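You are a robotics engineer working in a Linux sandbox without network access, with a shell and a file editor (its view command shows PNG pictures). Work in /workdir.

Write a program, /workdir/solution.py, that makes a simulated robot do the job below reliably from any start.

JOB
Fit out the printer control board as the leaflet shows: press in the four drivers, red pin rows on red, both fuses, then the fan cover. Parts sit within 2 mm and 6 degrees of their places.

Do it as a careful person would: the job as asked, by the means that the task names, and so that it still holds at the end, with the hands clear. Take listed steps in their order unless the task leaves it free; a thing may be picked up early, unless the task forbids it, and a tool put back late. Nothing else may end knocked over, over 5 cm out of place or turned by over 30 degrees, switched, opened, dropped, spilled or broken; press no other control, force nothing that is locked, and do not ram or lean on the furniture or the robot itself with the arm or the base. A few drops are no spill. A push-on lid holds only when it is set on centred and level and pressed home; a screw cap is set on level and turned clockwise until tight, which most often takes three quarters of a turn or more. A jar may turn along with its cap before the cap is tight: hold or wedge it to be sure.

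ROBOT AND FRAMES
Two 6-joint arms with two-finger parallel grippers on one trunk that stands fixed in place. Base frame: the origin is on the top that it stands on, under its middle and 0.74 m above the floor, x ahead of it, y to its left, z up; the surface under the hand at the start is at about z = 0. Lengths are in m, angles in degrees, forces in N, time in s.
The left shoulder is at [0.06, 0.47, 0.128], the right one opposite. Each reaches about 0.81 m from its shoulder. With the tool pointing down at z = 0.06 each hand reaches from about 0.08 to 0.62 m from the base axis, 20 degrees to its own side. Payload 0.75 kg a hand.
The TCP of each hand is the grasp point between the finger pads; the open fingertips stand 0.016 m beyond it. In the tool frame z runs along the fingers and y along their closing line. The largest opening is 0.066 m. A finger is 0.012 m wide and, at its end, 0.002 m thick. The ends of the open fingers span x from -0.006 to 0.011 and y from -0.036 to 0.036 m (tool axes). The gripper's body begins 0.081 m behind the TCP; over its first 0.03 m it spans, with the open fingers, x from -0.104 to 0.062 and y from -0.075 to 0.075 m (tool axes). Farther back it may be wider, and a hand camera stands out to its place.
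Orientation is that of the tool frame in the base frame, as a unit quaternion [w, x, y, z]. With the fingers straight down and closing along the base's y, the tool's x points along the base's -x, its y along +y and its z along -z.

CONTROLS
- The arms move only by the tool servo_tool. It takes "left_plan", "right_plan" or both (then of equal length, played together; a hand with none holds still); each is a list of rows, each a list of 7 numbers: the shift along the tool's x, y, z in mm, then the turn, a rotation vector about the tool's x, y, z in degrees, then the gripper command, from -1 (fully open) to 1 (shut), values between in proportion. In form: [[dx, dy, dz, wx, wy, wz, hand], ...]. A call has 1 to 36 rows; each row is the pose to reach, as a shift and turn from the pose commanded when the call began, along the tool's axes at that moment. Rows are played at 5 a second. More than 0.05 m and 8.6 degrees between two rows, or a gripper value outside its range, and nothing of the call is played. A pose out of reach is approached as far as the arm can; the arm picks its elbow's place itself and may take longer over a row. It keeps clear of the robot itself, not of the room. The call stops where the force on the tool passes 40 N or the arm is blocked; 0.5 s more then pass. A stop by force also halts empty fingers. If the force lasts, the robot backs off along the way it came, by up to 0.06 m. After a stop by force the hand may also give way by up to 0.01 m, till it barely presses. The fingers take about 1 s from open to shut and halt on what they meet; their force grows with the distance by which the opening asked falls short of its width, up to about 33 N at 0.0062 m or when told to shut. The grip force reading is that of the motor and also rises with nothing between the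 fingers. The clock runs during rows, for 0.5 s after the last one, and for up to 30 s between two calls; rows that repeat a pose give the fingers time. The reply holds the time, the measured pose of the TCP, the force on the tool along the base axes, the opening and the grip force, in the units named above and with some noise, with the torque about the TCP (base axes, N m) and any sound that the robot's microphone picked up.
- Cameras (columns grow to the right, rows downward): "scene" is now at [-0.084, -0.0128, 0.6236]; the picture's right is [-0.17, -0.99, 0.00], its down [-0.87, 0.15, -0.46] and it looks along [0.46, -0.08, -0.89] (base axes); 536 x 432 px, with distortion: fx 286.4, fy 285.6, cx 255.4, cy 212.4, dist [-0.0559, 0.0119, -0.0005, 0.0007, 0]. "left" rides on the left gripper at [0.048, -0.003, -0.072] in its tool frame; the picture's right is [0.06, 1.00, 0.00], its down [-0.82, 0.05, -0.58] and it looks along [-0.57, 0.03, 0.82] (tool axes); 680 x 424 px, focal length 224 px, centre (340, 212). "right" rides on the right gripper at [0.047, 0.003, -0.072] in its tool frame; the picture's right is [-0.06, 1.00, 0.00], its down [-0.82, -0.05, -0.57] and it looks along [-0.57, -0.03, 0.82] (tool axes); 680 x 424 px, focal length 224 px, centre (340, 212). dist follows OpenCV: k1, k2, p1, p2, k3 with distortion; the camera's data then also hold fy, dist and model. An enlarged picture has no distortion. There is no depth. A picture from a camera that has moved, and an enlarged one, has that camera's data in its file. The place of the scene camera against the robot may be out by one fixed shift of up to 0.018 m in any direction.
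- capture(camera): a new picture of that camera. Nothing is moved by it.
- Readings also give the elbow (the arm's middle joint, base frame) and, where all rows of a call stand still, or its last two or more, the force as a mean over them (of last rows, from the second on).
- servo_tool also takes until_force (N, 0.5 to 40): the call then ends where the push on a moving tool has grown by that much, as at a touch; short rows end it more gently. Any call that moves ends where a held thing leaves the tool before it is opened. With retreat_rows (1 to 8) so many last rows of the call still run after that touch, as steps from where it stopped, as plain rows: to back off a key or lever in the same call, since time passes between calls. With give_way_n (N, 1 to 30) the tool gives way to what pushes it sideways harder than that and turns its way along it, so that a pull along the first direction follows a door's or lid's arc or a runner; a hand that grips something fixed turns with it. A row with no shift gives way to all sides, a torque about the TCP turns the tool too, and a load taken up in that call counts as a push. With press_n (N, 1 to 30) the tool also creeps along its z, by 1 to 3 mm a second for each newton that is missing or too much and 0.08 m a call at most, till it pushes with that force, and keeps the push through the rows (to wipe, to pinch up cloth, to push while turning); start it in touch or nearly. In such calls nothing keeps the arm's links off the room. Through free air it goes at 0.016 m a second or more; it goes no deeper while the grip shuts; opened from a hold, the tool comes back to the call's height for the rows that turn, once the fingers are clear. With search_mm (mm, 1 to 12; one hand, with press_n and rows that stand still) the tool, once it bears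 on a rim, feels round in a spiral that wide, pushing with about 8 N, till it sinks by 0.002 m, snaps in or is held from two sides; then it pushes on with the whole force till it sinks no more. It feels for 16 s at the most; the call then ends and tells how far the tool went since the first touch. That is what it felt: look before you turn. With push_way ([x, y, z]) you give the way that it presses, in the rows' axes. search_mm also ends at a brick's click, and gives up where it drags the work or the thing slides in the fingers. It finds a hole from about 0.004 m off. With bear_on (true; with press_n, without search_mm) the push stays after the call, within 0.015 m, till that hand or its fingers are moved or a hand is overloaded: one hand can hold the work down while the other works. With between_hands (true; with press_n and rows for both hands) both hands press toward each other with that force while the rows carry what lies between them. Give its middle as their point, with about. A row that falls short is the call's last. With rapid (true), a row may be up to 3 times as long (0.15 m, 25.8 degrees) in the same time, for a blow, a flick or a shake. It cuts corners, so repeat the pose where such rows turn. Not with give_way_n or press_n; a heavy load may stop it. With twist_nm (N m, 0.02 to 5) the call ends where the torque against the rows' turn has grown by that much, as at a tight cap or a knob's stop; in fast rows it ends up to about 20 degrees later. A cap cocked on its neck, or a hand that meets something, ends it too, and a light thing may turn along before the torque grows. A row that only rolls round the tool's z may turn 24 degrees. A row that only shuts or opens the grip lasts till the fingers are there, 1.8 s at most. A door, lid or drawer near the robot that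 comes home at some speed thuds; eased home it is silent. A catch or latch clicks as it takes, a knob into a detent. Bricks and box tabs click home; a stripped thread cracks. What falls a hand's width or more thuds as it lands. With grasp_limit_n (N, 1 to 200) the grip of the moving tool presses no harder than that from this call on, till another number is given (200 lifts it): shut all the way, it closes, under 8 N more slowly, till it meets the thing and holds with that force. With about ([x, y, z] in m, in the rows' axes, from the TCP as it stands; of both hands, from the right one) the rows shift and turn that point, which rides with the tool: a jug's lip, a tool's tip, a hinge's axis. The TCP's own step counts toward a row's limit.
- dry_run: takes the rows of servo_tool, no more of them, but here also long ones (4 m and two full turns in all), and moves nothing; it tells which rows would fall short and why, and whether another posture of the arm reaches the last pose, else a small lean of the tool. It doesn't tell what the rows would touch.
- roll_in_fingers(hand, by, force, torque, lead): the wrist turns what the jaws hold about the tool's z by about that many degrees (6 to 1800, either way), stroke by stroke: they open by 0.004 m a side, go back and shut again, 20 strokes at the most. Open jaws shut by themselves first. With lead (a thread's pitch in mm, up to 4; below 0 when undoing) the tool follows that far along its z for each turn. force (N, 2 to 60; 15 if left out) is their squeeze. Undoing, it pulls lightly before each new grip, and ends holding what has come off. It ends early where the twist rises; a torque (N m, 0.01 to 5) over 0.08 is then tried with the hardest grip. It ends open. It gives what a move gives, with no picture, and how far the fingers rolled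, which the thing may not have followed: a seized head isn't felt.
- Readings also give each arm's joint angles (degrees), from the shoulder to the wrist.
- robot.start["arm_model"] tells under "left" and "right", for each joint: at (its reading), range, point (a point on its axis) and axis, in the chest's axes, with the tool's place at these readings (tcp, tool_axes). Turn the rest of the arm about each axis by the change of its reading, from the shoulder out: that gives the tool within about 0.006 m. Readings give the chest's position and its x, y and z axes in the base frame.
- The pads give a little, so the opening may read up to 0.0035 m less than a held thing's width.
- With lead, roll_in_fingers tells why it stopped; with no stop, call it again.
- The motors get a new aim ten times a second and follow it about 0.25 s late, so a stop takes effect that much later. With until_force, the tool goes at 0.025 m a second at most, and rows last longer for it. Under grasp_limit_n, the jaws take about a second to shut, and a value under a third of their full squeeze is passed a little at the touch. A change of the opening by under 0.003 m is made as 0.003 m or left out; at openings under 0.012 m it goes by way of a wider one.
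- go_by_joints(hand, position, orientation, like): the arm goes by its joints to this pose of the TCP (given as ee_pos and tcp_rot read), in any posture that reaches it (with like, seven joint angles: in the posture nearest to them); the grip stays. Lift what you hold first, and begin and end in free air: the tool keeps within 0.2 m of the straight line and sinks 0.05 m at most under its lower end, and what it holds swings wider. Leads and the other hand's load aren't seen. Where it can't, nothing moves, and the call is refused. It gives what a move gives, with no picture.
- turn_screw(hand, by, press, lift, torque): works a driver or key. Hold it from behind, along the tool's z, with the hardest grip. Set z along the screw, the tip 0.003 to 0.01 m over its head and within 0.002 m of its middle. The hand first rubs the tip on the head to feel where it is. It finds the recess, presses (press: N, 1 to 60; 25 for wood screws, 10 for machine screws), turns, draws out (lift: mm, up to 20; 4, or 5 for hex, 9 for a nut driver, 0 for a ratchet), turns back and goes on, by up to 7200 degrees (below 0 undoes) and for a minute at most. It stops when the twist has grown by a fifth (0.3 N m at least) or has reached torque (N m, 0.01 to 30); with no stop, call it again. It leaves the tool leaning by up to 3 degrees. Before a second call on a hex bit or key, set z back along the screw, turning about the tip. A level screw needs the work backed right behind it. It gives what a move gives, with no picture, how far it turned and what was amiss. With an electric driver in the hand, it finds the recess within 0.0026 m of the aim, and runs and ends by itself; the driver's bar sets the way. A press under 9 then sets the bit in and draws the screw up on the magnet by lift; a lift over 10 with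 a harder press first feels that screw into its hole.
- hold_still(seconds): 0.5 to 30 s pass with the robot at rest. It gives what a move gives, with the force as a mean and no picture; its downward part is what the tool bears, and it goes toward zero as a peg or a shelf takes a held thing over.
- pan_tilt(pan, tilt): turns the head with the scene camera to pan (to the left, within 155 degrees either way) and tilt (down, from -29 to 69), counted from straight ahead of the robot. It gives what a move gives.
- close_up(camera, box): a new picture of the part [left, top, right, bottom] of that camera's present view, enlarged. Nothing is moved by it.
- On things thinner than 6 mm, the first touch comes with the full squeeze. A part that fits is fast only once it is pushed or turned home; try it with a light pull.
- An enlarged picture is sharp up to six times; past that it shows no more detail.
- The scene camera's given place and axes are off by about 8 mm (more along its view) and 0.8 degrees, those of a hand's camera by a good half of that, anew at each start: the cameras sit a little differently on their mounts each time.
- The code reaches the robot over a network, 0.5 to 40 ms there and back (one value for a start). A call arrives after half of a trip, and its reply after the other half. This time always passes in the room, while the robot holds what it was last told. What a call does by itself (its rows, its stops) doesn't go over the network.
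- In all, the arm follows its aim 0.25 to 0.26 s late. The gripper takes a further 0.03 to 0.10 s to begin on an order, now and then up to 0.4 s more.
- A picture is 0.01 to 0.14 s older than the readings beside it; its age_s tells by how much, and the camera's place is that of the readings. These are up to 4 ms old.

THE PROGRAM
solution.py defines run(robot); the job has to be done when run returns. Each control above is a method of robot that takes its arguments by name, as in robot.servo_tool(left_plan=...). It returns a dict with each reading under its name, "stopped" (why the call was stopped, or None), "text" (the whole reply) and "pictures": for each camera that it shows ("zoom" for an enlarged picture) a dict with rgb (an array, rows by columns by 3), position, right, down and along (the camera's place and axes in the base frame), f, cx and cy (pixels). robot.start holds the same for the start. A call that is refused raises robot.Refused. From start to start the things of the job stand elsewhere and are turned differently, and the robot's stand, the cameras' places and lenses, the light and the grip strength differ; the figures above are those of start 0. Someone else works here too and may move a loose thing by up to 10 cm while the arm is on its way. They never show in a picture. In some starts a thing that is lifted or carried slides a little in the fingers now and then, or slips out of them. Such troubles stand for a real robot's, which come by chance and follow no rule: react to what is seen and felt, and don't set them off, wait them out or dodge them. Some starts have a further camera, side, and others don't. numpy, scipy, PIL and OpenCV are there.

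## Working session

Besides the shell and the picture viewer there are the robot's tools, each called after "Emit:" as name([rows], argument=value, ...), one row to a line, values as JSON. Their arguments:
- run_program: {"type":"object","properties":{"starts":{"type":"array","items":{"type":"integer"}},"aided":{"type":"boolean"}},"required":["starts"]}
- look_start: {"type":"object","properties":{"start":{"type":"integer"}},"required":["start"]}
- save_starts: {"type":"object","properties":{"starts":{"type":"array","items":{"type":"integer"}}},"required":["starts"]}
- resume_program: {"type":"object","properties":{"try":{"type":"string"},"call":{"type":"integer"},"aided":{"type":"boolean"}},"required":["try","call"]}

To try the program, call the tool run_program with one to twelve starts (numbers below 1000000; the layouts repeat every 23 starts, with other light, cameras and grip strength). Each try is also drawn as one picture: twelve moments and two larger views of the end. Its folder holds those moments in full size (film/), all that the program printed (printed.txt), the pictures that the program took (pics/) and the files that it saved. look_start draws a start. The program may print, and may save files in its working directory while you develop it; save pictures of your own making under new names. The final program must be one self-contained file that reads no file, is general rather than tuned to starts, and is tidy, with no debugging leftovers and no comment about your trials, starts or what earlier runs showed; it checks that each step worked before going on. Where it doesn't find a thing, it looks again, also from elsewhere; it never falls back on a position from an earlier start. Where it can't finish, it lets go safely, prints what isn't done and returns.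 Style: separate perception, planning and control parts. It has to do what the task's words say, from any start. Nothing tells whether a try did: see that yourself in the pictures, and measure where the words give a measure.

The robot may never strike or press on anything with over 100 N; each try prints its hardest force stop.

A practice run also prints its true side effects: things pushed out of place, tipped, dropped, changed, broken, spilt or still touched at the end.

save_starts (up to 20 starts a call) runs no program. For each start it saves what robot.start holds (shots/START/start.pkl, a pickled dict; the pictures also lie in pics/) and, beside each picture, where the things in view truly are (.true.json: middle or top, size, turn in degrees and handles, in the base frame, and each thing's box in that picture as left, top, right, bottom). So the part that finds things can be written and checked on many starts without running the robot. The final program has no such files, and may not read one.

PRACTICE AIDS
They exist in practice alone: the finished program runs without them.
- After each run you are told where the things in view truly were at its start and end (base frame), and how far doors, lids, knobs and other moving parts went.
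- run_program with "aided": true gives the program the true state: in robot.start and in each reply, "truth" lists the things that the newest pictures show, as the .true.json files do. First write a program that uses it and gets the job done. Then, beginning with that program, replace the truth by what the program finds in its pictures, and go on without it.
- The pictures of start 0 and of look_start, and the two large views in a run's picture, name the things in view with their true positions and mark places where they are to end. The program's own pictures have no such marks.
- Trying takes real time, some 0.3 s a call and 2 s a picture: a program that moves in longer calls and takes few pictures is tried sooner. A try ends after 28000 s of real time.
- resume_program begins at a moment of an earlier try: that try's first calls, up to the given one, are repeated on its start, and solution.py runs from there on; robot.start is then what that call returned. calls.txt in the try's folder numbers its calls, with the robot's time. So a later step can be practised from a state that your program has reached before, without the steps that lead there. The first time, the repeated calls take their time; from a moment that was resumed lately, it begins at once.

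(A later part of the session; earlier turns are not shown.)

```bash
cd /workdir; cat src/d_cameras.py
```

```text
# ======================================================================================
# Perception: the hand cameras, the board, and calibration of the arms against it
# ======================================================================================

def camera_pose(data):
    axes = np.column_stack([data["right"], data["down"], data["along"]])
    return pose(Rotation.from_matrix(axes).as_matrix(), data["position"])


def table_white(rgb):
    """White as bright as the table, from a picture in which the table is the commonest bright colour."""
    colours = rgb[:260:3, ::3].reshape(-1, 3).astype(np.float32) + 1
    colours = colours[colours.sum(1) > 0.5 * np.median(colours.sum(1))]
    tints = np.log(colours[:, ::2] / colours[:, 1:2])
    distances = np.linalg.norm(tints - np.log(TABLE_TINT[::2] / TABLE_TINT[1]), axis=1)
    chosen = distances < 0.3
    for _ in range(5):
        chosen = np.linalg.norm(tints - np.median(tints[chosen] if chosen.any() else tints, 0), axis=1) < 0.12
    return np.median(colours[chosen], 0) / TABLE_TINT


def fill_outline(canvas, pixels, value):
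    corners = np.round(np.clip(pixels, -30000, 30000) * 8).astype(np.int32)
    cv2.fillConvexPoly(canvas, cv2.convexHull(corners), value, shift=3)


class Eye:
    """The camera on one hand. mount is its calibrated pose in the tool frame."""

    def __init__(self, robot, arm):
        self.robot, self.arm = robot, arm
        self.read_mount = inverse(arm.read_tool) @ camera_pose(robot.start["pictures"][arm.side])
        self.mount = self.read_mount
        self.white = None

    def look(self, held=None):
        """A view from where the hand is; held is the shape in the fingers with its pose in the tool frame."""
        data = self.robot.capture(camera=self.arm.side)["pictures"][self.arm.side]
        if self.white is None:
            self.white = table_white(data["rgb"])
        return View(self, data, held)

    def joints(self, data):
        return self.arm.kinematics.solve(camera_pose(data) @ inverse(self.read_mount))[0]

    def aimed_at(self, point, distance, yaw, tilt):
        """The tool pose from which a point is seen at a distance, above the fingertips."""
        tool = pointing_down(point, yaw, tilt)
        return shifted(tool, -tool[:3, :3] @ (self.read_mount[:3, 3] + distance * unit([-0.2, 0, 1])))


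class View:
    """A picture from one posture of an arm. While the arm stays there, parts of it can be enlarged."""

    def __init__(self, eye, data, held):
        self.eye, self.picture, self.q = eye, Picture(data, eye.white), eye.joints(data)
        self.screens = [(Shape(finger_blocks(eye.arm.opening, 0.5), 20), np.eye(4))] + ([held] if held else [])

    @property
    def tool(self):
        return self.eye.arm.kinematics.forward(self.q + self.eye.arm.offsets)

    @property
    def camera(self):
        return self.tool @ self.eye.mount

    def hidden(self, points):
        """Which of these points (camera frame) the fingers or what they hold stand in front of."""
        return np.any([shape.hides(inverse(self.eye.mount) @ place, points) for shape, place in self.screens], axis=0)

    def pixels(self, points):
        """Where points of the base frame lie in the picture, and which of them it shows."""
        local = apply(inverse(self.camera), np.reshape(points, (-1, 3)))
        pixels = self.picture.project(local)
        shown = self.picture.holds(pixels) & (local[:, 2] > 0.01)
        shown[shown] = ~self.hidden(local[shown])
        return pixels.reshape(np.shape(points)[:-1] + (2,)), shown.reshape(np.shape(points)[:-1])

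    def on_plane(self, pixels, height):
        """The points of a level plane that are seen at these pixels."""
        rays = self.picture.rays(pixels) @ self.camera[:3, :3].T
        return self.camera[:3, 3] + rays * (height - self.camera[2, 3]) / np.minimum(rays[..., 2:], -1e-3)

    def enlarge(self, points, border=0.0):
        """A close-up that takes in these points of the base frame, with a border (m) around them."""
        local = apply(inverse(self.camera), np.reshape(points, (-1, 3)))
        pixels = np.clip(self.picture.project(local), 0, self.picture.size)
        extent = np.ptp(pixels, axis=0) + 2 * border * self.picture.f / max(local[:, 2].mean(), 0.03)
        size = self.picture.size * np.clip(np.max(extent / self.picture.size), 1 / 6, 0.95)
        corner = np.clip((pixels.min(0) + pixels.max(0) - size) / 2, 0, self.picture.size - size)
        box = np.round(np.concatenate([corner, corner + size])).astype(int).tolist()
        data = self.eye.robot.close_up(camera=self.eye.arm.side, box=box)["pictures"]["zoom"]
        self.q = self.eye.joints(data)
        return Picture(data, self.eye.white)

    def outline(self, blocks, border, picture=None):
        """The pixels of a picture that blocks (corners in the base frame) cover, with a border."""
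        picture = picture or self.picture
        mask = np.zeros(picture.rgb.shape[:2], np.uint8)
        for corners in apply(inverse(self.camera), np.reshape(blocks, (-1, 8, 3))):
            if corners[:, 2].min() > 0.005:
                fill_outline(mask, picture.project(corners), 1)
        return cv2.dilate(mask, np.ones((2 * border + 1,) * 2)) > 0

    @property
    def fingers(self):
        return apply(self.tool, self.screens[0][0].corners)

    def fit(self, shape, place, pictures, reaches, prior=belief(20, 15)):
        """Fits a shape from a guessed pose in the base frame."""
        return fit_shape(shape, inverse(self.camera) @ place, pictures, reaches, self.hidden, prior)


def sight_fingers(view):
    """The tool's pose in the camera's frame, from the open fingers seen against the table."""
    opening = view.eye.arm.opening
    shape, guess = Shape(finger_blocks(opening), 1.0), inverse(view.eye.mount)
    fits = [fit_shape(shape, shifted(guess, np.array([x, y, 0]) * MM), [view.picture], (5, 4, 3, 2, 1.5, 1),
                      prior=belief(8, 1))
            for x in (-4, 0, 4) for y in (-4, 0, 4)]
    best = max(fits, key=lambda fit: fit.quality * fit.count)
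    tips = [apply(view.camera @ best.place, [4 * MM, side * (opening / 2 + 6 * MM), 6 * MM]) for side in (-1, 1)]
    pictures = [view.picture] + [view.enlarge(tip, 12 * MM) for tip in tips]
    return shape, fit_shape(shape, best.place, pictures, (1, 0.8, 0.5, 0.3), prior=belief(8, 1))


def sight_board(view, guess, leeway, yaws=(-4, 0, 4)):
    """The fit of the board within leeway (m) of a guessed pose, turned by any of these yaws; or None."""
    picture = view.enlarge(apply(guess, BOARD.corners), leeway)
    places = [inverse(view.camera) @ guess @ pose(turn(Z, yaw)) for yaw in yaws]
    ranked = scan(BOARD, places, picture, 2 * MM, leeway, view.outline(view.fingers, 0, picture))
    fits = [view.fit(BOARD, view.camera @ place, [picture], (8, 6, 4, 3, 2, 1.5, 1), belief(40, 8))
            for _, place in ranked[:2 + len(yaws) // 12]]
    best = max(fits, key=lambda fit: fit.quality * fit.count, default=None)
    if best is None or best.quality < 0.5 or best.count < 120:
        return None
    return view.fit(BOARD, view.camera @ best.place, [picture], (1, 0.6, 0.5))


def search_board(view):
    """Looks for the board at the dark patches of the table. Returns its fit or None."""
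    cell = 5 * MM
    grid = np.stack(np.meshgrid(np.arange(0.1, 0.55, cell), np.arange(-0.35, 0.35, cell), [0.0], indexing="ij"), -1)
    pixels, shown = view.pixels(grid[:, :, 0])
    dark, blue, table = (sample(view.picture.likeness(name), pixels) * shown for name in ("dark", "blue", "table"))
    score = ndimage.uniform_filter(dark + 0.5 * blue - 2 * table, 19) + 1.5 * ndimage.uniform_filter(table, 55)
    peaks = np.argwhere(score == ndimage.maximum_filter(score, 19))
    for peak in sorted(peaks, key=lambda peak: -score[tuple(peak)])[:3]:
        fit = sight_board(view, pose(None, grid[tuple(peak)][0]), 45 * MM, range(0, 360, 10))
        if fit:
            return fit
    return None


class Calibration:
    """Finds the joints' offsets, the cameras' mounts and the board's pose that explain all sightings."""

    def __init__(self, eyes):
        self.eyes = eyes
        self.sightings = []
        self.board = None
        self.values = np.zeros(3 + 12 * len(eyes))

    def add(self, eye, q, shape, fit):
        """A sighting of the board from joint angles q, or of the fingers if q is None."""
        floor = np.array([0.3 * MM] * 3 + [0.0015] * 3) * (1 if q is not None else 0.4)
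        spread = np.linalg.inv(fit.information + np.eye(6)) + np.diag(floor ** 2)
        self.sightings.append((eye, q, shape.middle, fit.place, np.linalg.cholesky(np.linalg.inv(spread)).T))
        if q is not None and self.board is None:
            board = eye.arm.kinematics.forward(q) @ eye.mount @ fit.place
            self.values[:3] = board[0, 3], board[1, 3], math.atan2(board[1, 0], board[0, 0])
        self.misses(least_squares(self.misses, self.values, x_scale=0.01, loss="soft_l1", f_scale=2.0, max_nfev=12).x)

    def misses(self, values):
        """Adopts the values and tells how badly they fit."""
        self.values = values
        misses = []
        for eye, own in zip(self.eyes, values[3:].reshape(-1, 12)):
            eye.arm.offsets, eye.mount = own[:6], eye.read_mount @ pose(rot(own[6:9]), own[9:])
            misses.append(own / ([0.05] * 6 + [0.009] * 3 + [5 * MM] * 3))
        for eye, q, middle, place, weights in self.sightings:
            expected = inverse(eye.mount)
            if q is not None:
                self.board = pose(rot(Z * values[2]), [values[0], values[1], 0])
                expected = expected @ inverse(eye.arm.kinematics.forward(q + eye.arm.offsets)) @ self.board
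            misses.append(weights @ np.concatenate([apply(place, middle) - apply(expected, middle),
                                                    rotvec(place @ inverse(expected))]))
        return np.concatenate(misses)
```

```bash
cd /workdir; cat src/e_scene.py
```

```text
# ======================================================================================
# Perception: the parts and what else stands on the table
# ======================================================================================

@dataclass(eq=False)
class Thing:
    model: Model
    place: np.ndarray

    @property
    def middle(self):
        return apply(self.place, self.model.shape.middle)

    @property
    def corners(self):
        return apply(self.place, self.model.shape.corners)


def patches(view, mask, joined):
    """For each patch of a mask: its spot on the table, its area (mm^2), its pixels and a window around it."""
    labels, _ = ndimage.label(cv2.dilate(mask.astype(np.uint8), np.ones((joined, joined))))
    for index, window in enumerate(ndimage.find_objects(labels), 1):
        window = tuple(slice(max(part.start - 10, 0), part.stop + 10) for part in window)
        own = (labels[window] == index) & mask[window]
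        spot = view.on_plane((np.argwhere(own).mean(0) + [window[0].start, window[1].start])[::-1], 7 * MM)
        if -0.05 < spot[0] < 0.58 and abs(spot[1]) < 0.56:
            yield spot * [1, 1, 0], own.sum() * (apply(inverse(view.camera), spot)[2] / view.picture.f / MM) ** 2, own, window


def candidate_spots(view, explained):
    """Patches that the explained blocks do not account for: (spot, whether it may be the cover, table around it)."""
    red, blue, green, purple, table = map(view.picture.likeness, ("red", "blue", "green", "purple", "table"))
    open_view = ~view.outline(np.vstack([explained, view.fingers]), 3)
    spots = []
    for spot, area, own, window in patches(view, (red + blue + green + purple > 0.5) & open_view, 7):
        if area > 14 and (area < 900 or red[window][own].mean() > 0.6):
            spots.append((spot, area >= 900, table[window][~own].mean()))
    for spot, area, own, window in patches(view, (table < 0.5) & open_view, 3):
        if 60 < area < 900 and all(np.linalg.norm(spot - other[0]) > 12 * MM for other in spots):
            spots.append((spot, False, table[window][~own].mean()))
    return sorted(spots, key=lambda entry: not entry[1])


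def settled(model, place, camera):
    """The pose made exact by the knowledge that a part lies on the table, or at least not in it."""
    rest = max(model.rests, key=lambda rest: rest[2] @ place[2, :3])
    middle, rotation = apply(place, model.shape.middle), place[:3, :3]
    ray = middle - camera[:3, 3]
    low = apply(place, model.shape.corners)[:, 2].min()
    if angle_between(rest[2], place[2, :3]) < 6 and low < 0.8 * MM - 0.006 * ray[2]:
        rotation = align(rotation @ rest[2], Z) @ rotation
    elif low > 0:
        return place
    height = -((model.shape.corners - model.shape.middle) @ rotation[2]).min()
    middle = middle + ray * np.clip((height - middle[2]) / ray[2], -0.04, 0.02)
    return pose(rotation, [*middle[:2], height] - rotation @ model.shape.middle)


def match_part(view, picture, model, places, leeway, held=False):
    """Fits a part near the best of some poses. Returns the area (mm^2) that matches its colours, and the fit.

    A held part can only have moved in the plane of the finger pads.
    """
    cell, reaches = (2 * MM, (8, 6, 4, 3, 2, 1.5, 1, 0.6)) if model.large else (0.8 * MM, (2.5, 2, 1.5, 1, 1, 0.6, 0.4))
    camera, closing = view.camera, view.tool[:3, 1]
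    prior = belief((6, 0.3, 6), (1.5, 10, 1.5), view.eye.mount[:3, :3].T) if held else belief(20, 15)
    unseen = view.outline(view.fingers, 0, picture)
    ranked = scan(model.shape, [inverse(camera) @ place for place in places], picture, cell, leeway, unseen)
    starts = [camera @ place for score, place in ranked[:4] if score > 0.7 * ranked[0][0] > 0]
    if held:
        sideways = apply(places[0], model.shape.middle) @ closing
        starts = [shifted(start, closing * (sideways - apply(start, model.shape.middle) @ closing))
                  for start in starts + places[:1]]
    matches = [(0.0, Fit(None))]
    for start in starts:
        fit = view.fit(model.shape, start, [picture], reaches, prior)
        again = scan(model.shape, [fit.place], picture, cell / 2, cell / 4, unseen)
        if again and fit.quality > 0.5 and fit.count > 50:
            matches.append((max(again[0][0], 0) + held * fit.count / 4, fit))
    return max(matches, key=lambda match: match[0] * match[1].quality)


def identify(view, spot, models, any_pose=False):
    """The part, of one of these models, that lies near a spot; or None."""
    large = models[0].large
    picture = view.enlarge(spot + Z * models[0].shape.radius / 3, 140 * MM if large else 24 * MM)
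    pixel = (np.linalg.norm(view.camera[:3, 3] - spot) / picture.f / MM) ** 2
    found = []
    for model in models:
        if picture.likeness(model.colour).sum() * pixel < 30:
            continue
        rests = model.rests
        if any_pose:
            rests = rests + [align(up, Z) for up in itertools.product((-1, 0, 1), repeat=3) if np.abs(up).sum() > 1]
        places = [model.resting(rest, yaw, spot) for rest in rests for yaw in range(0, 360, 10 if large else 15)]
        score, fit = match_part(view, picture, model, places, 70 * MM if large else 14 * MM)
        if score > (1200 if large else 45):
            place = view.camera @ fit.place
            if -16 * MM < apply(place, model.shape.corners)[:, 2].min() < 60 * MM:
                found.append((score * fit.quality, Thing(model, settled(model, place, view.camera))))
    return max(found, key=lambda entry: entry[0])[1] if found else None


def track(view, model, guess, leeway, held=False):
    """The pose of a part that is expected near a guess, lying or held; or None."""
    middle = apply(guess, model.shape.middle)
    picture = view.enlarge(apply(guess, model.shape.corners), leeway)
    places = [pose(turn(view.tool[:3, 1] if held else Z, angle), middle) @ shifted(guess, -middle)
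              for angle in (0, -10, 10, -20, 20)]
    score, fit = match_part(view, picture, model, places, leeway, held)
    return view.camera @ fit.place if score > (400 if model.large else 10 if held else 25) else None


class Relief:
    """How high things stand over the table, on a millimetre grid."""

    ORIGIN = np.array([-0.25, -0.75])
    SIZE = (1000, 1400)
    LEVELS = np.array([0, 3, 6, 9, 12, 16, 20, 26, 33, 41, 50, 60]) * MM

    def __init__(self, heights):
        self.heights = heights
        self.fine = cv2.dilate(heights, cv2.getStructuringElement(cv2.MORPH_ELLIPSE, (5, 5)))
        self.coarse = cv2.dilate(heights, cv2.getStructuringElement(cv2.MORPH_ELLIPSE, (23, 23)))

    @classmethod
    def carve(cls, views, known):
        """Heights of all that is neither table nor known blocks: space is free where a view sees through it."""
        free = np.zeros((len(cls.LEVELS),) + cls.SIZE, bool)
        for view in views:
            picture, world = view.picture, inverse(view.camera)
            through = (picture.likeness("table") > 0.5) & (picture.likeness("dark") < 0.9) | view.outline(known, 2)
            through &= ~view.outline(view.fingers, 2)
            through = cv2.morphologyEx(through.astype(np.uint8), cv2.MORPH_OPEN, np.ones((3, 3)))
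            lens = np.array([[picture.f, 0, picture.centre[0]], [0, picture.f, picture.centre[1]], [0, 0, 1]])
            for seen, level in zip(free, cls.LEVELS):
                plane = np.column_stack([world[:3, 1] * MM, world[:3, 0] * MM, apply(world, [*cls.ORIGIN, level])])
                depth = np.add.outer(plane[2, 1] * np.arange(cls.SIZE[0]), plane[2, 0] * np.arange(cls.SIZE[1]) + plane[2, 2])
                seen |= (depth > 0.03) & (cv2.warpPerspective(through, lens @ plane, cls.SIZE[::-1],
                                                              flags=cv2.WARP_INVERSE_MAP | cv2.INTER_NEAREST) > 0)
        free[-1] = True
        covered = cv2.morphologyEx((~free[0]).astype(np.uint8), cv2.MORPH_OPEN, np.ones((4, 4)))
        slope = 1.4 * MM * cv2.distanceTransform(covered, cv2.DIST_L2, 3)
        heights = cls.LEVELS[free.argmax(0)].astype(np.float32) * covered
        return np.where(heights >= cls.LEVELS[-1], np.maximum(heights, slope), heights)

    @classmethod
    def raised(cls, heights, blocks):
        """A relief of these heights with blocks (corners in the base frame) added."""
        layer = np.zeros_like(heights)
        for corners in sorted(np.reshape(blocks, (-1, 8, 3)), key=lambda corners: corners[:, 2].max()):
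            fill_outline(layer, (corners[:, :2] - cls.ORIGIN)[:, ::-1] / MM, float(corners[:, 2].max()))
        return cls(np.maximum(heights, layer))

    @classmethod
    def under(cls, points, layer):
        cells = np.clip(np.round((points[..., :2] - cls.ORIGIN) / MM).astype(int), 0, np.array(cls.SIZE) - 1)
        return layer[cells[..., 0], cells[..., 1]]


class Scene:
    """The board, the parts that are loose or seated, and the heights of everything else."""

    def __init__(self, board, pillars):
        self.board, self.pillars = board, pillars
        self.loose, self.seated = [], []
        self.doubtful = []
        self.clutter = np.zeros(Relief.SIZE, np.float32)

    def blocks(self, without=()):
        things = [thing.corners for thing in self.loose + self.seated if thing not in without]
        return np.vstack([apply(self.board, BOARD.corners)] + things)

    def relief(self, without=()):
        return Relief.raised(self.clutter, np.vstack([self.blocks(without), self.pillars]))

    def bench_edge(self, side):
        """How far to one side the bench was seen to reach; a wall may stand beyond."""
        spots = np.stack(np.meshgrid(np.arange(0.25, 0.45, 0.01), side * np.arange(0.45, 0.64, 0.005)), axis=-1)
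        bare = (Relief.under(spots, self.clutter) == 0).mean(1) > 0.4
        return 0.45 + 0.005 * int(np.cumprod(bare).sum())

    def missing(self):
        models = [model for _, model, _ in STEPS]
        for thing in self.loose + self.seated:
            models.remove(thing.model)
        return list(dict.fromkeys(models))

    def examine(self, view, spot, large, any_pose=False):
        """Takes in the missing part that lies near a spot, if one does."""
        models = [model for model in self.missing() if model.large == large]
        thing = identify(view, spot, models, any_pose) if models else None
        if thing is None or any(np.linalg.norm(thing.middle - other.middle) < 8 * MM
                                for other in self.loose + self.seated if other.model.large == large):
            return False
        self.loose.append(thing)
        return True

    def take_in(self, view):
        """Identifies the things that a view shows well and that lie free; the rest is noted as doubtful."""
        for spot, large, table in candidate_spots(view, self.blocks()):
            if any(np.linalg.norm(thing.corners - spot, axis=1).min() < 8 * MM for thing in self.loose):
                continue
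            around = spot + (70 * MM if large else 12 * MM) * np.array([X, Y, -X, -Y, 0 * Z])
            near = np.linalg.norm((spot - view.camera[:3, 3])[:2]) < 0.25
            if not (near and table > 0.3 and view.pixels(around)[1].all() and self.examine(view, spot, large)):
                self.doubtful.append((spot, large, table))
```

```bash
cd /workdir; cat src/f_planning.py
```

```text
# ======================================================================================
# Planning: grasps, the moves that bring a part to its seat, and ways through the air
# ======================================================================================

TIP = np.array([3.4, 0.0, 16.0]) * MM                                   # the middle of the fingers' end
FINGER = np.array([(16, -2.5, 9.4, 2), (8, -6, 11, 4), (-24, -8, 18, 17.5), (-78, -14, 25, 24)])   # z, x range, thickness
BODY = np.array([point for xs, ys, zs in (
    ((-20, 5, 30), range(-75, 76, 15), (-81, -106)),                    # rail
    ((-104, -83, -62, -41), range(-30, 31, 20), (-96, -144)),           # housing
    ((46, 62), (-22, 0, 22), (-70, -98)),                               # camera
    ((-45, 0, 45), (-45, -22, 0, 22, 45), (-130, -165, -200)),          # wrist
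) for point in itertools.product(xs, ys, zs)]) * MM
SPARE = 11 * MM                                                         # opening beyond the width to be gripped
RISE = 45 * MM                                                          # from where a part or a seat is approached


def finger_points(opening, levels=(16, 12, 8, 3, -3, -10, -17, -24, -40, -58, -78)):
    points = []
    for z in levels:
        low, high, thick = (np.interp(-z, -FINGER[:, 0], FINGER[:, i]) for i in (1, 2, 3))
        points += [(x, side * (opening / MM / 2 + y), z)
                   for x in (low, (low + high) / 2, high) for y in (0, thick) for side in (-1, 1)]
    return np.array(points) * MM


def transform_all(frames, points):
    return points @ np.swapaxes(frames[..., :3, :3], -1, -2) + frames[..., None, :3, 3]


def clearances(relief, tools, opening):
    """For tool poses: how high the fingers stay over the things on the table, and the gripper's body over all."""
    fingers, body = transform_all(tools, finger_points(opening)), transform_all(tools, BODY)
    ground = relief.under(fingers, relief.fine)
    return (np.where(ground > 0, fingers[..., 2] - ground, 1.0).min(-1),
            (body[..., 2] - relief.under(body, relief.coarse)).min(-1))


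def posture_costs(arm, relief, tools, opening):
    """How awkward these tool poses are for an arm: from 0 for easy to infinite."""
    above = tools.copy()
    above[:, 2, 3] += RISE + 15 * MM
    (q, room), (high_q, high_room) = arm.reach(tools), arm.reach(above)
    room = np.minimum(room, high_room)
    usable = (room > 0.09) & (np.abs(q - high_q).max(1) < 0.9) & (np.abs(q[:, 3]) < 2.0) & (tools[:, 2, 2] < -0.52)
    fingers, body = clearances(relief, tools[usable], opening)
    costs = np.full(len(tools), np.inf)
    costs[usable] = np.where((body < 3 * MM) | (fingers < -10 * MM), np.inf,
                             np.maximum(1 - body / (15 * MM), 0) ** 2 + np.maximum(-fingers, 0) / (2 * MM)
                             + np.maximum(1 - room[usable] / 0.35, 0) ** 2 + 0.3 * (1 + tools[usable, 2, 2]))
    return costs


def floor_of(model, place):
    """The level plane under a part, in its own frame: normal and offset."""
    return (*place[2, :3], (model.shape.corners @ place[2, :3]).min() + 0.5 * MM)


SEAT_FLOOR = (0.0, 0.0, 1.0, 0.5 * MM)


class Grasps:
    """The ways to pinch a part by one grip: from all round the closing line, either way up."""

    def __init__(self, grip):
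        self.grip, self.opening = grip, min(grip.width * MM + SPARE, 64 * MM)
        closing, across = (X, Y) if grip.axis == 0 else (Y, X)
        self.rotations = np.array([axes_from(side * closing, -turn(closing, angle)[:, 2])
                                   for angle in range(0, 360, 4) for side in (-1, 1)])
        self.face = np.array([a * across + h * Z for a in np.linspace(*grip.across, 11)
                              for h in np.linspace(*grip.heights, 11)]) * MM

    def deepest(self, floors):
        """For each way, the tool's pose in the part's frame that covers most of the face and keeps the fingers
        above the floors; with the area (mm^2) covered."""
        middle, axes = self.face.mean(0), self.rotations
        sideways = np.linspace(-8, 8, 33)[:, None] * MM
        origins = middle - axes @ TIP + sideways[..., None] * axes[:, :, 0]
        corners = np.einsum("kij,pj->kpi", axes, np.vstack([finger_points(width, (16, 8))
                                                            for width in (self.opening, self.grip.width * MM)]))
        depth = np.full(origins.shape[:2], 7 * MM)
        for *normal, offset in [*floors, (*Z, self.grip.lowest * MM)]:
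            slack = origins @ normal + (corners @ normal).min(1) - offset
            depth = np.minimum(depth, slack / np.maximum(-axes[:, :, 2] @ normal, 1e-3))
        origins = origins + depth[..., None] * axes[:, :, 2]
        local = np.einsum("skpi,kij->skpj", self.face - origins[:, :, None], axes) / MM
        behind = 16 - local[..., 2]
        inside = np.minimum(behind, np.minimum(local[..., 0] + 1.5 + 0.15 * behind, 9.4 + 0.2 * behind - local[..., 0]))
        area = np.clip(inside + 0.5, 0, 1).mean(2) * np.ptp(self.grip.across) * np.ptp(self.grip.heights)
        best, ways = (area * (1 - 12 * np.abs(sideways))).argmax(0), np.arange(len(axes))
        tools = np.tile(np.eye(4), (len(axes), 1, 1))
        tools[:, :3, :3], tools[:, :3, 3] = axes, origins[best, ways]
        return tools, area[best, ways]


@dataclass
class Move:
    """One arm takes a thing by one way of one grip and sets it down at the end pose, which may be its seat."""
    arm: object
    thing: Thing
    grasps: Grasps
    way: int
    end: np.ndarray
    seating: bool
    cost: float

    def grasp(self):
        """The tool's pose in the part's frame, for where the part lies now."""
        model = self.thing.model
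        floors = [floor_of(model, self.thing.place), SEAT_FLOOR if self.seating else floor_of(model, self.end)]
        return self.grasps.deepest(floors)[0][self.way]


def free_spots(relief, count):
    """Well spread spots on the table with the most room around them."""
    room = cv2.distanceTransform((relief.heights == 0).astype(np.uint8), cv2.DIST_L2, 3) * MM
    spots = np.array([(x, y, 0) for x in np.arange(0.12, 0.44, 0.01) for y in np.arange(-0.38, 0.26, 0.01)])
    worth = np.minimum(relief.under(spots, room), 0.1)
    chosen = []
    while len(chosen) < count and worth.max() > 28 * MM:
        chosen.append((spots[worth.argmax()], worth.max()))
        worth[np.linalg.norm(spots - chosen[-1][0], axis=1) < 50 * MM] = 0
    return chosen


def stations(model, relief):
    """Where a part can be set down on the way: for each steady rest, its poses and their costs."""
    spots, groups = free_spots(relief, 16), []
    for rest in model.rests[:model.steady]:
        places = np.array([model.resting(rest, yaw, spot) for spot, _ in spots for yaw in range(0, 360, 20)])
        costs = np.repeat([0.2 - 2 * room for _, room in spots], 18)
        if spots:
            clear = relief.under(transform_all(places, model.shape.edge_points[::8]), relief.coarse).max(1) == 0
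            if clear.any():
                groups.append((places[clear], costs[clear]))
    return groups


def plan_move(thing, arms, relief, seat=None, shun=None, failures=()):
    """The first of the cheapest moves that bring a thing to a seat, or None.

    Without a seat the aim is any station; shun then gives the added cost of its poses.
    failures holds (arm, grip, way) of earlier grasps of this thing that went wrong.
    """
    model = thing.model
    groups = [(thing.place[None], np.zeros(1))] + stations(model, relief)
    floors = [floor_of(model, places[0]) for places, _ in groups]
    if seat is not None:
        groups.append((np.array([seat @ pose(turn(Z, yaw)) for yaw in (0, 180)[:1 + model.symmetric]]), np.zeros(1)))
        floors.append(SEAT_FLOOR)
    options = []
    for rank, grasps in enumerate(map(Grasps, model.grips)):
        pairs = {}
        for a, b in itertools.combinations_with_replacement(range(len(groups)), 2):
            tools, area = grasps.deepest([floors[a], floors[b]])
            pairs[a, b] = pairs[b, a] = np.where(area > 7, 1 + rank + 8 / np.maximum(area, 1), np.inf)
            if a == b:
                pairs[a] = tools
        for arm in arms:
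            reach = [posture_costs(arm, relief, (places[:, None] @ pairs[a]).reshape(-1, 4, 4), grasps.opening)
                     .reshape(len(places), -1) + costs[:, None] for a, (places, costs) in enumerate(groups)]
            for failed_arm, grip, way in failures:
                if failed_arm is arm and grip == grasps.grip:
                    reach[0][0, way % 2::2] += 1.5 * np.exp(-((np.arange(way % 2, len(pairs[0]), 2) - way) / 8) ** 2)
            options.append((arm, grasps, pairs, reach))
    ends = range(1, len(groups))
    to_go = {b: shun(groups[b][0]) if seat is None else np.full(len(groups[b][0]), 0 if b == ends[-1] else np.inf)
             for b in ends}
    for _ in range(2 if seat is not None else 0):
        for a in ends[:-1]:
            for _, _, pairs, reach in options:
                onward = np.min([pairs[a, b] + (reach[b] + to_go[b][:, None]).min(0) for b in ends], axis=0)
                to_go[a] = np.minimum(to_go[a], (reach[a] + onward).min(1))
    moves = []
    for (arm, grasps, pairs, reach), b in itertools.product(options, ends):
        costs = reach[0] + pairs[0, b] + reach[b] + to_go[b][:, None]
        index, way = np.unravel_index(costs.argmin(), costs.shape)
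        moves.append(Move(arm, thing, grasps, way, groups[b][0][index], seat is not None and b == ends[-1], costs.min()))
    best = min(moves, key=lambda move: move.cost, default=None)
    return best if best and np.isfinite(best.cost) else None


def plan_way(arm, relief, goal, carried=None):
    """Joint targets that take the hand through free air to a tool pose, as low as is safe; or None.

    carried are points of a held thing in the tool frame.
    """
    points = np.vstack([finger_points(max(arm.opening, 0)), BODY] + ([] if carried is None else [carried]))

    def room(q):
        spots = apply(arm.kinematics.forward(q + arm.offsets), points)
        return (spots[:, 2] - relief.under(spots, relief.coarse)).min()

    def lifted(tool, rise):
        q, reach = arm.reach(shifted(tool, Z * max(rise - tool[2, 3], 0)))
        return q if reach > 0.02 else None

    first, last = arm.q, arm.joints_for(goal)
    needed = min(20 * MM, room(first) - 2 * MM, room(last) - 2 * MM)
    allowed = max(arm.overhang(first), arm.overhang(last), 0) + 8 * MM
    home = arm.joints_for(pointing_down([0.26, arm.outward * 0.22, 0.22]))
    for detour, height in itertools.product(([], [home]), (0, 0.08, 0.11, 0.14, 0.18, 0.23)):
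        corners = [q for q in (first, lifted(arm.tool, height), *detour, lifted(goal, height), last) if q is not None]
        legs = [np.linspace(a, b, int(np.abs(b - a).max() / 0.04) + 2) for a, b in zip(corners, corners[1:])]
        if all(room(q) > needed and arm.overhang(q) < allowed for leg in legs for q in leg):
            return corners[1:]
    return None
```

```bash
cd /workdir; cat src/h_control.py
```

```text
# ======================================================================================
# Control: moves of a soft arm with friction in its joints
# ======================================================================================

def quaternion(frame):
    return np.roll(Rotation.from_matrix(frame[:3, :3]).as_quat(), 1).tolist()


class Arm:
    """One arm and its gripper. Poses are true ones: the joint readings with their calibrated offsets."""

    STIFFNESS = np.array([43.0, 265.0, 227.0, 14.0, 37.0, 10.0])      # N m per radian
    JITTER = np.radians([0.06, 0.10, 0.15, 0.09, 0.15, 0.13])         # scatter of a joint after a move
    SHOULDER = np.array([0, 1, 0, 0, 0, 0])
    WIDEST = 66 * MM

    def __init__(self, robot, side):
        self.robot, self.side = robot, side
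        self.outward = 1 if side == "left" else -1
        self.kinematics = Kinematics(robot.start["arm_model"][side], np.array(robot.start["chest position"]))
        self.offsets = np.zeros(6)
        self.bias = np.zeros((2, 6))
        self.elbow_room = 0.075       # how far outward of the shoulder the upper arm may lean
        self.command = -1.0
        self.aim = None
        self.take(robot.start)

    def take(self, reply):
        """Keeps the readings of a reply."""
        self.reply = reply
        w, x, y, z = reply[self.side + "_tcp_rot"]
        self.read_tool = pose(Rotation.from_quat([x, y, z, w]).as_matrix(), reply[self.side + "_ee_pos"])
        self.q = self.kinematics.refine(self.kinematics.from_reading(reply[self.side + "_joint angles"]),
                                        self.read_tool)
        self.opening = reply[self.side + "_opening"]
        self.force = np.array(reply[self.side + "_wrist_force"])

    @property
    def tool(self):
        return self.kinematics.forward(self.q + self.offsets)

    def overhang(self, q):
        """How much farther outward than is safe the top of the upper arm leans."""
        return self.outward * self.kinematics.upper * np.sin(q[..., 1]) * np.sin(q[..., 0]) - self.elbow_room

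    def reach(self, tools):
        """Joint angles for tool poses and the room (radians) left to the joints' limits and to the wall."""
        q, room = self.kinematics.solve(tools)
        return q - self.offsets, np.minimum(room, 0.1 - 6 * self.overhang(q))

    def joints_for(self, tool):
        q, room = self.kinematics.solve(tool)
        if room < -0.04:
            raise Interrupted("a pose is out of reach")
        return q - self.offsets

    def lag(self, q, directions):
        """How far each joint comes to rest from its aim after moving in a direction (0: at ease, mid-band)."""
        tool, points, axes = self.kinematics.chain(q)
        load = sum(np.sum(np.cross(point - points, -weight * Z) * axes, 1) * (np.arange(6) < joints)
                   for point, weight, joints in ((points[2], 8.6, 2), (points[3], 8.2, 3), (tool[:3, 3], 4.2, 6)))
        middle = np.array([0.02, 0.15, 0.32, -0.02, 0.05, 0.0]) + load * [0, 0.16, 0, 0.5, 0.2, 0]
        half = np.array([0.17, 0.77, 0.50, 0.21, 0.32, 0.16]) + np.abs(load) * [0, 0.06, 0, 0, 0, 0]
        learnt = np.where(directions > 0, self.bias[0], np.where(directions < 0, self.bias[1], self.bias.mean(0)))
        return np.radians(middle - directions * half) + learnt

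    def learn(self, target, directions):
        """Slowly adapts the friction model to joints that came to rest near a target."""
        miss = np.clip(self.q - target, -0.004, 0.004)
        self.bias = np.clip(self.bias + 0.08 * miss * [directions > 0, directions < 0], -0.012, 0.012)

    def synchronise(self):
        """Makes the commanded pose known again. The hand has to be in free air."""
        aim = self.q - self.lag(self.q, np.zeros(6))
        tool = self.kinematics.forward(aim)
        self.take(self.robot.go_by_joints(hand=self.side, position=tool[:3, 3].tolist(), orientation=quaternion(tool),
                                          like=self.kinematics.to_reading(aim)))
        self.aim = aim

    def servo(self, rows):
        self.take(self.robot.servo_tool(**{self.side + "_plan": rows}))
        return self.reply["stopped"]

    def play(self, aims):
        """Sends joint aims as rows, with rows put in between where they lie too far apart."""
        if self.aim is None:
            self.synchronise()
        dense = [self.aim]
        for aim in aims:
            speeds = [self.kinematics.jacobian(q) @ (aim - dense[-1]) for q in np.linspace(dense[-1], aim, 5)]
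            distance, angle = np.linalg.norm(np.reshape(speeds, (5, 2, 3)), axis=2).max(0)
            count = int(max(distance / 0.04, angle / 0.13, np.abs(aim - dense[-1]).max() / 0.16)) + 1
            dense += list(np.linspace(dense[-1], aim, count + 1)[1:])
        for first in range(1, len(dense), 36):
            origin = inverse(self.kinematics.forward(self.aim))
            steps = [origin @ self.kinematics.forward(aim) for aim in dense[first:first + 36]]
            stopped = self.servo([[*(step[:3, 3] / MM).tolist(), *np.degrees(rotvec(step)).tolist(), self.command]
                                  for step in steps])
            self.aim = dense[first + len(steps) - 1]
            if stopped:
                self.recover()
                raise Interrupted(f"the {self.side} arm stopped: {stopped}")

    def recover(self):
        """After a stop, rises clear of what was touched."""
        up = self.read_tool[2, :3]
        for _ in range(3):
            height = self.read_tool[2, 3]
            self.servo([[*(up * rise).tolist(), 0, 0, 0, self.command] for rise in (10, 20, 35, 50)])
            if self.read_tool[2, 3] > height + 15 * MM:
                break
        self.aim = None
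        self.synchronise()

    def follow(self, targets):
        """Goes through joint targets, with each joint's aim led by its friction."""
        aims, resting, directions = [], self.q, np.zeros(6)
        for target in targets:
            driven = np.abs(target - resting) > 0.7 * self.JITTER
            directions = np.where(driven, np.sign(target - resting), directions)
            if not aims:
                aims.append(resting - self.lag(resting, 0.8 * directions))
            resting = np.where(driven, target, resting)
            aims.append(resting - self.lag(resting, directions))
        self.play(aims + aims[-1:])
        self.learn(resting, directions)

    def line(self, goal, step=8 * MM):
        start = self.tool
        distance, angle = gap(start, goal)
        count = int(max(distance / step, angle / 5)) + 1
        self.follow([self.joints_for(blend(start, goal, (i + 1) / count)) for i in range(count)])

    def swung(self, q, point, height):
        """These joint angles with the shoulder turned so that a point of the tool is at a height."""
        for _ in range(2):
            spot = apply(self.kinematics.forward(q + self.offsets), point)
            q = q + self.SHOULDER * (spot[2] - height) / np.linalg.norm((spot - self.kinematics.shoulder)[:2])
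        return q

    def nudge(self, target, extra=0.0):
        """Drives only the joints whose target differs from their angle; the rest are left at ease."""
        directions = np.sign(target - self.q)
        self.play([target - self.lag(target, directions) + directions * extra])

    def hover(self, goal, point, rise, step=8 * MM):
        """Goes straight to where a swing of the shoulder alone lowers a point of the tool by rise to the goal."""
        q = self.swung(self.joints_for(goal), point, apply(goal, point)[2] + rise)
        self.line(self.kinematics.forward(q + self.offsets), step)

    def line_up(self, goal, point, tolerance, turn_tolerance=0.6, tries=7):
        """From a hover, nudges as few joints as will do until that swing would meet the goal. Returns the miss.

        Every move scatters a little, while a joint that is left at ease stays where it is.
        """
        wanted = apply(goal, point)
        weights = 1 / np.array([tolerance] * 3 + [math.radians(turn_tolerance)] * 3)
        extra = -0.6 * self.JITTER
        for remaining in range(tries, -1, -1):
            tool, points, axes = self.kinematics.chain(self.swung(self.q, point, wanted[2]) + self.offsets)
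            spot = apply(tool, point)
            miss = weights * np.concatenate([wanted - spot, rotvec(goal @ inverse(tool))])
            if max(np.linalg.norm(miss[:3]), np.abs(miss[3:]).max()) < 1 or not remaining:
                return float(np.linalg.norm(wanted - spot))
            jacobian = weights[:, None] * np.vstack([np.cross(axes, spot - points).T, axes.T])
            scatter = np.sum((jacobian * self.JITTER) ** 2, axis=0) * (1 - self.SHOULDER)
            choices = []
            for chosen in list(itertools.product((0, 1), repeat=5))[1:]:
                used = np.insert(chosen, 1, 1)
                change = np.linalg.lstsq(jacobian * used, miss, rcond=1e-6)[0] * used
                choices.append((np.sum((jacobian @ change - miss) ** 2) + 0.4 * scatter @ used, change))
            before = self.q
            target = before + min(choices, key=lambda choice: choice[0])[1] * (1 - self.SHOULDER)
            if apply(self.kinematics.forward(target + self.offsets), point)[2] < wanted[2] + 0.5 * MM:
                target = self.swung(target, point, wanted[2] + 2 * MM)
            self.nudge(target, extra)
            stuck = np.abs(self.q - before) < 0.4 * np.abs(target - before)
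            extra = np.where(stuck, extra + 0.5 * self.JITTER, -0.6 * self.JITTER)

    def sink(self, point, height):
        """Lowers a point of the tool to a height with the shoulder alone."""
        target = self.swung(self.q, point, height)
        if target[1] > self.q[1]:
            aim = target - self.lag(target, self.SHOULDER)
            start = aim - (target - self.q)
            self.play([start, (start + aim) / 2, aim] if target[1] - self.q[1] > 0.008 else [aim])

    def height(self, point):
        return apply(self.tool, point)[2]

    def feel_down(self, point, height, step=2 * MM):
        """Sinks a point toward a height, with the shoulder alone, till something stops it."""
        q, level = self.q, self.height(point)
        while level > height and self.height(point) < level + 2.5 * MM:
            level = max(level - step, height)
            target = self.swung(q, point, level)
            self.play([target - self.lag(target, self.SHOULDER)])

    def relax(self):
        """Puts each joint's aim where the joint neither creeps nor is easily jogged."""
        self.play([self.q - self.lag(self.q, np.zeros(6))])

    def grip(self, opening):
        """Opens the fingers to a width; 0 shuts them with the full squeeze."""
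        self.relax()
        self.command = float(np.clip(1 - 2 * opening / self.WIDEST, -1, 1))
        self.play([self.aim, self.aim])

    def lean(self, q, point, force, rows=3):
        """Aims so that, resting at q, a point of the tool bears down with a force."""
        tool, points, axes = self.kinematics.chain(q + self.offsets)
        torques = np.cross(axes, apply(tool, point) - points) @ (-force * Z)
        aim = q + torques / self.STIFFNESS - self.lag(q, np.clip(torques / self.STIFFNESS / 0.004, -1, 1))
        self.play(list(np.linspace(self.aim, aim, rows + 1)[1:]))
```

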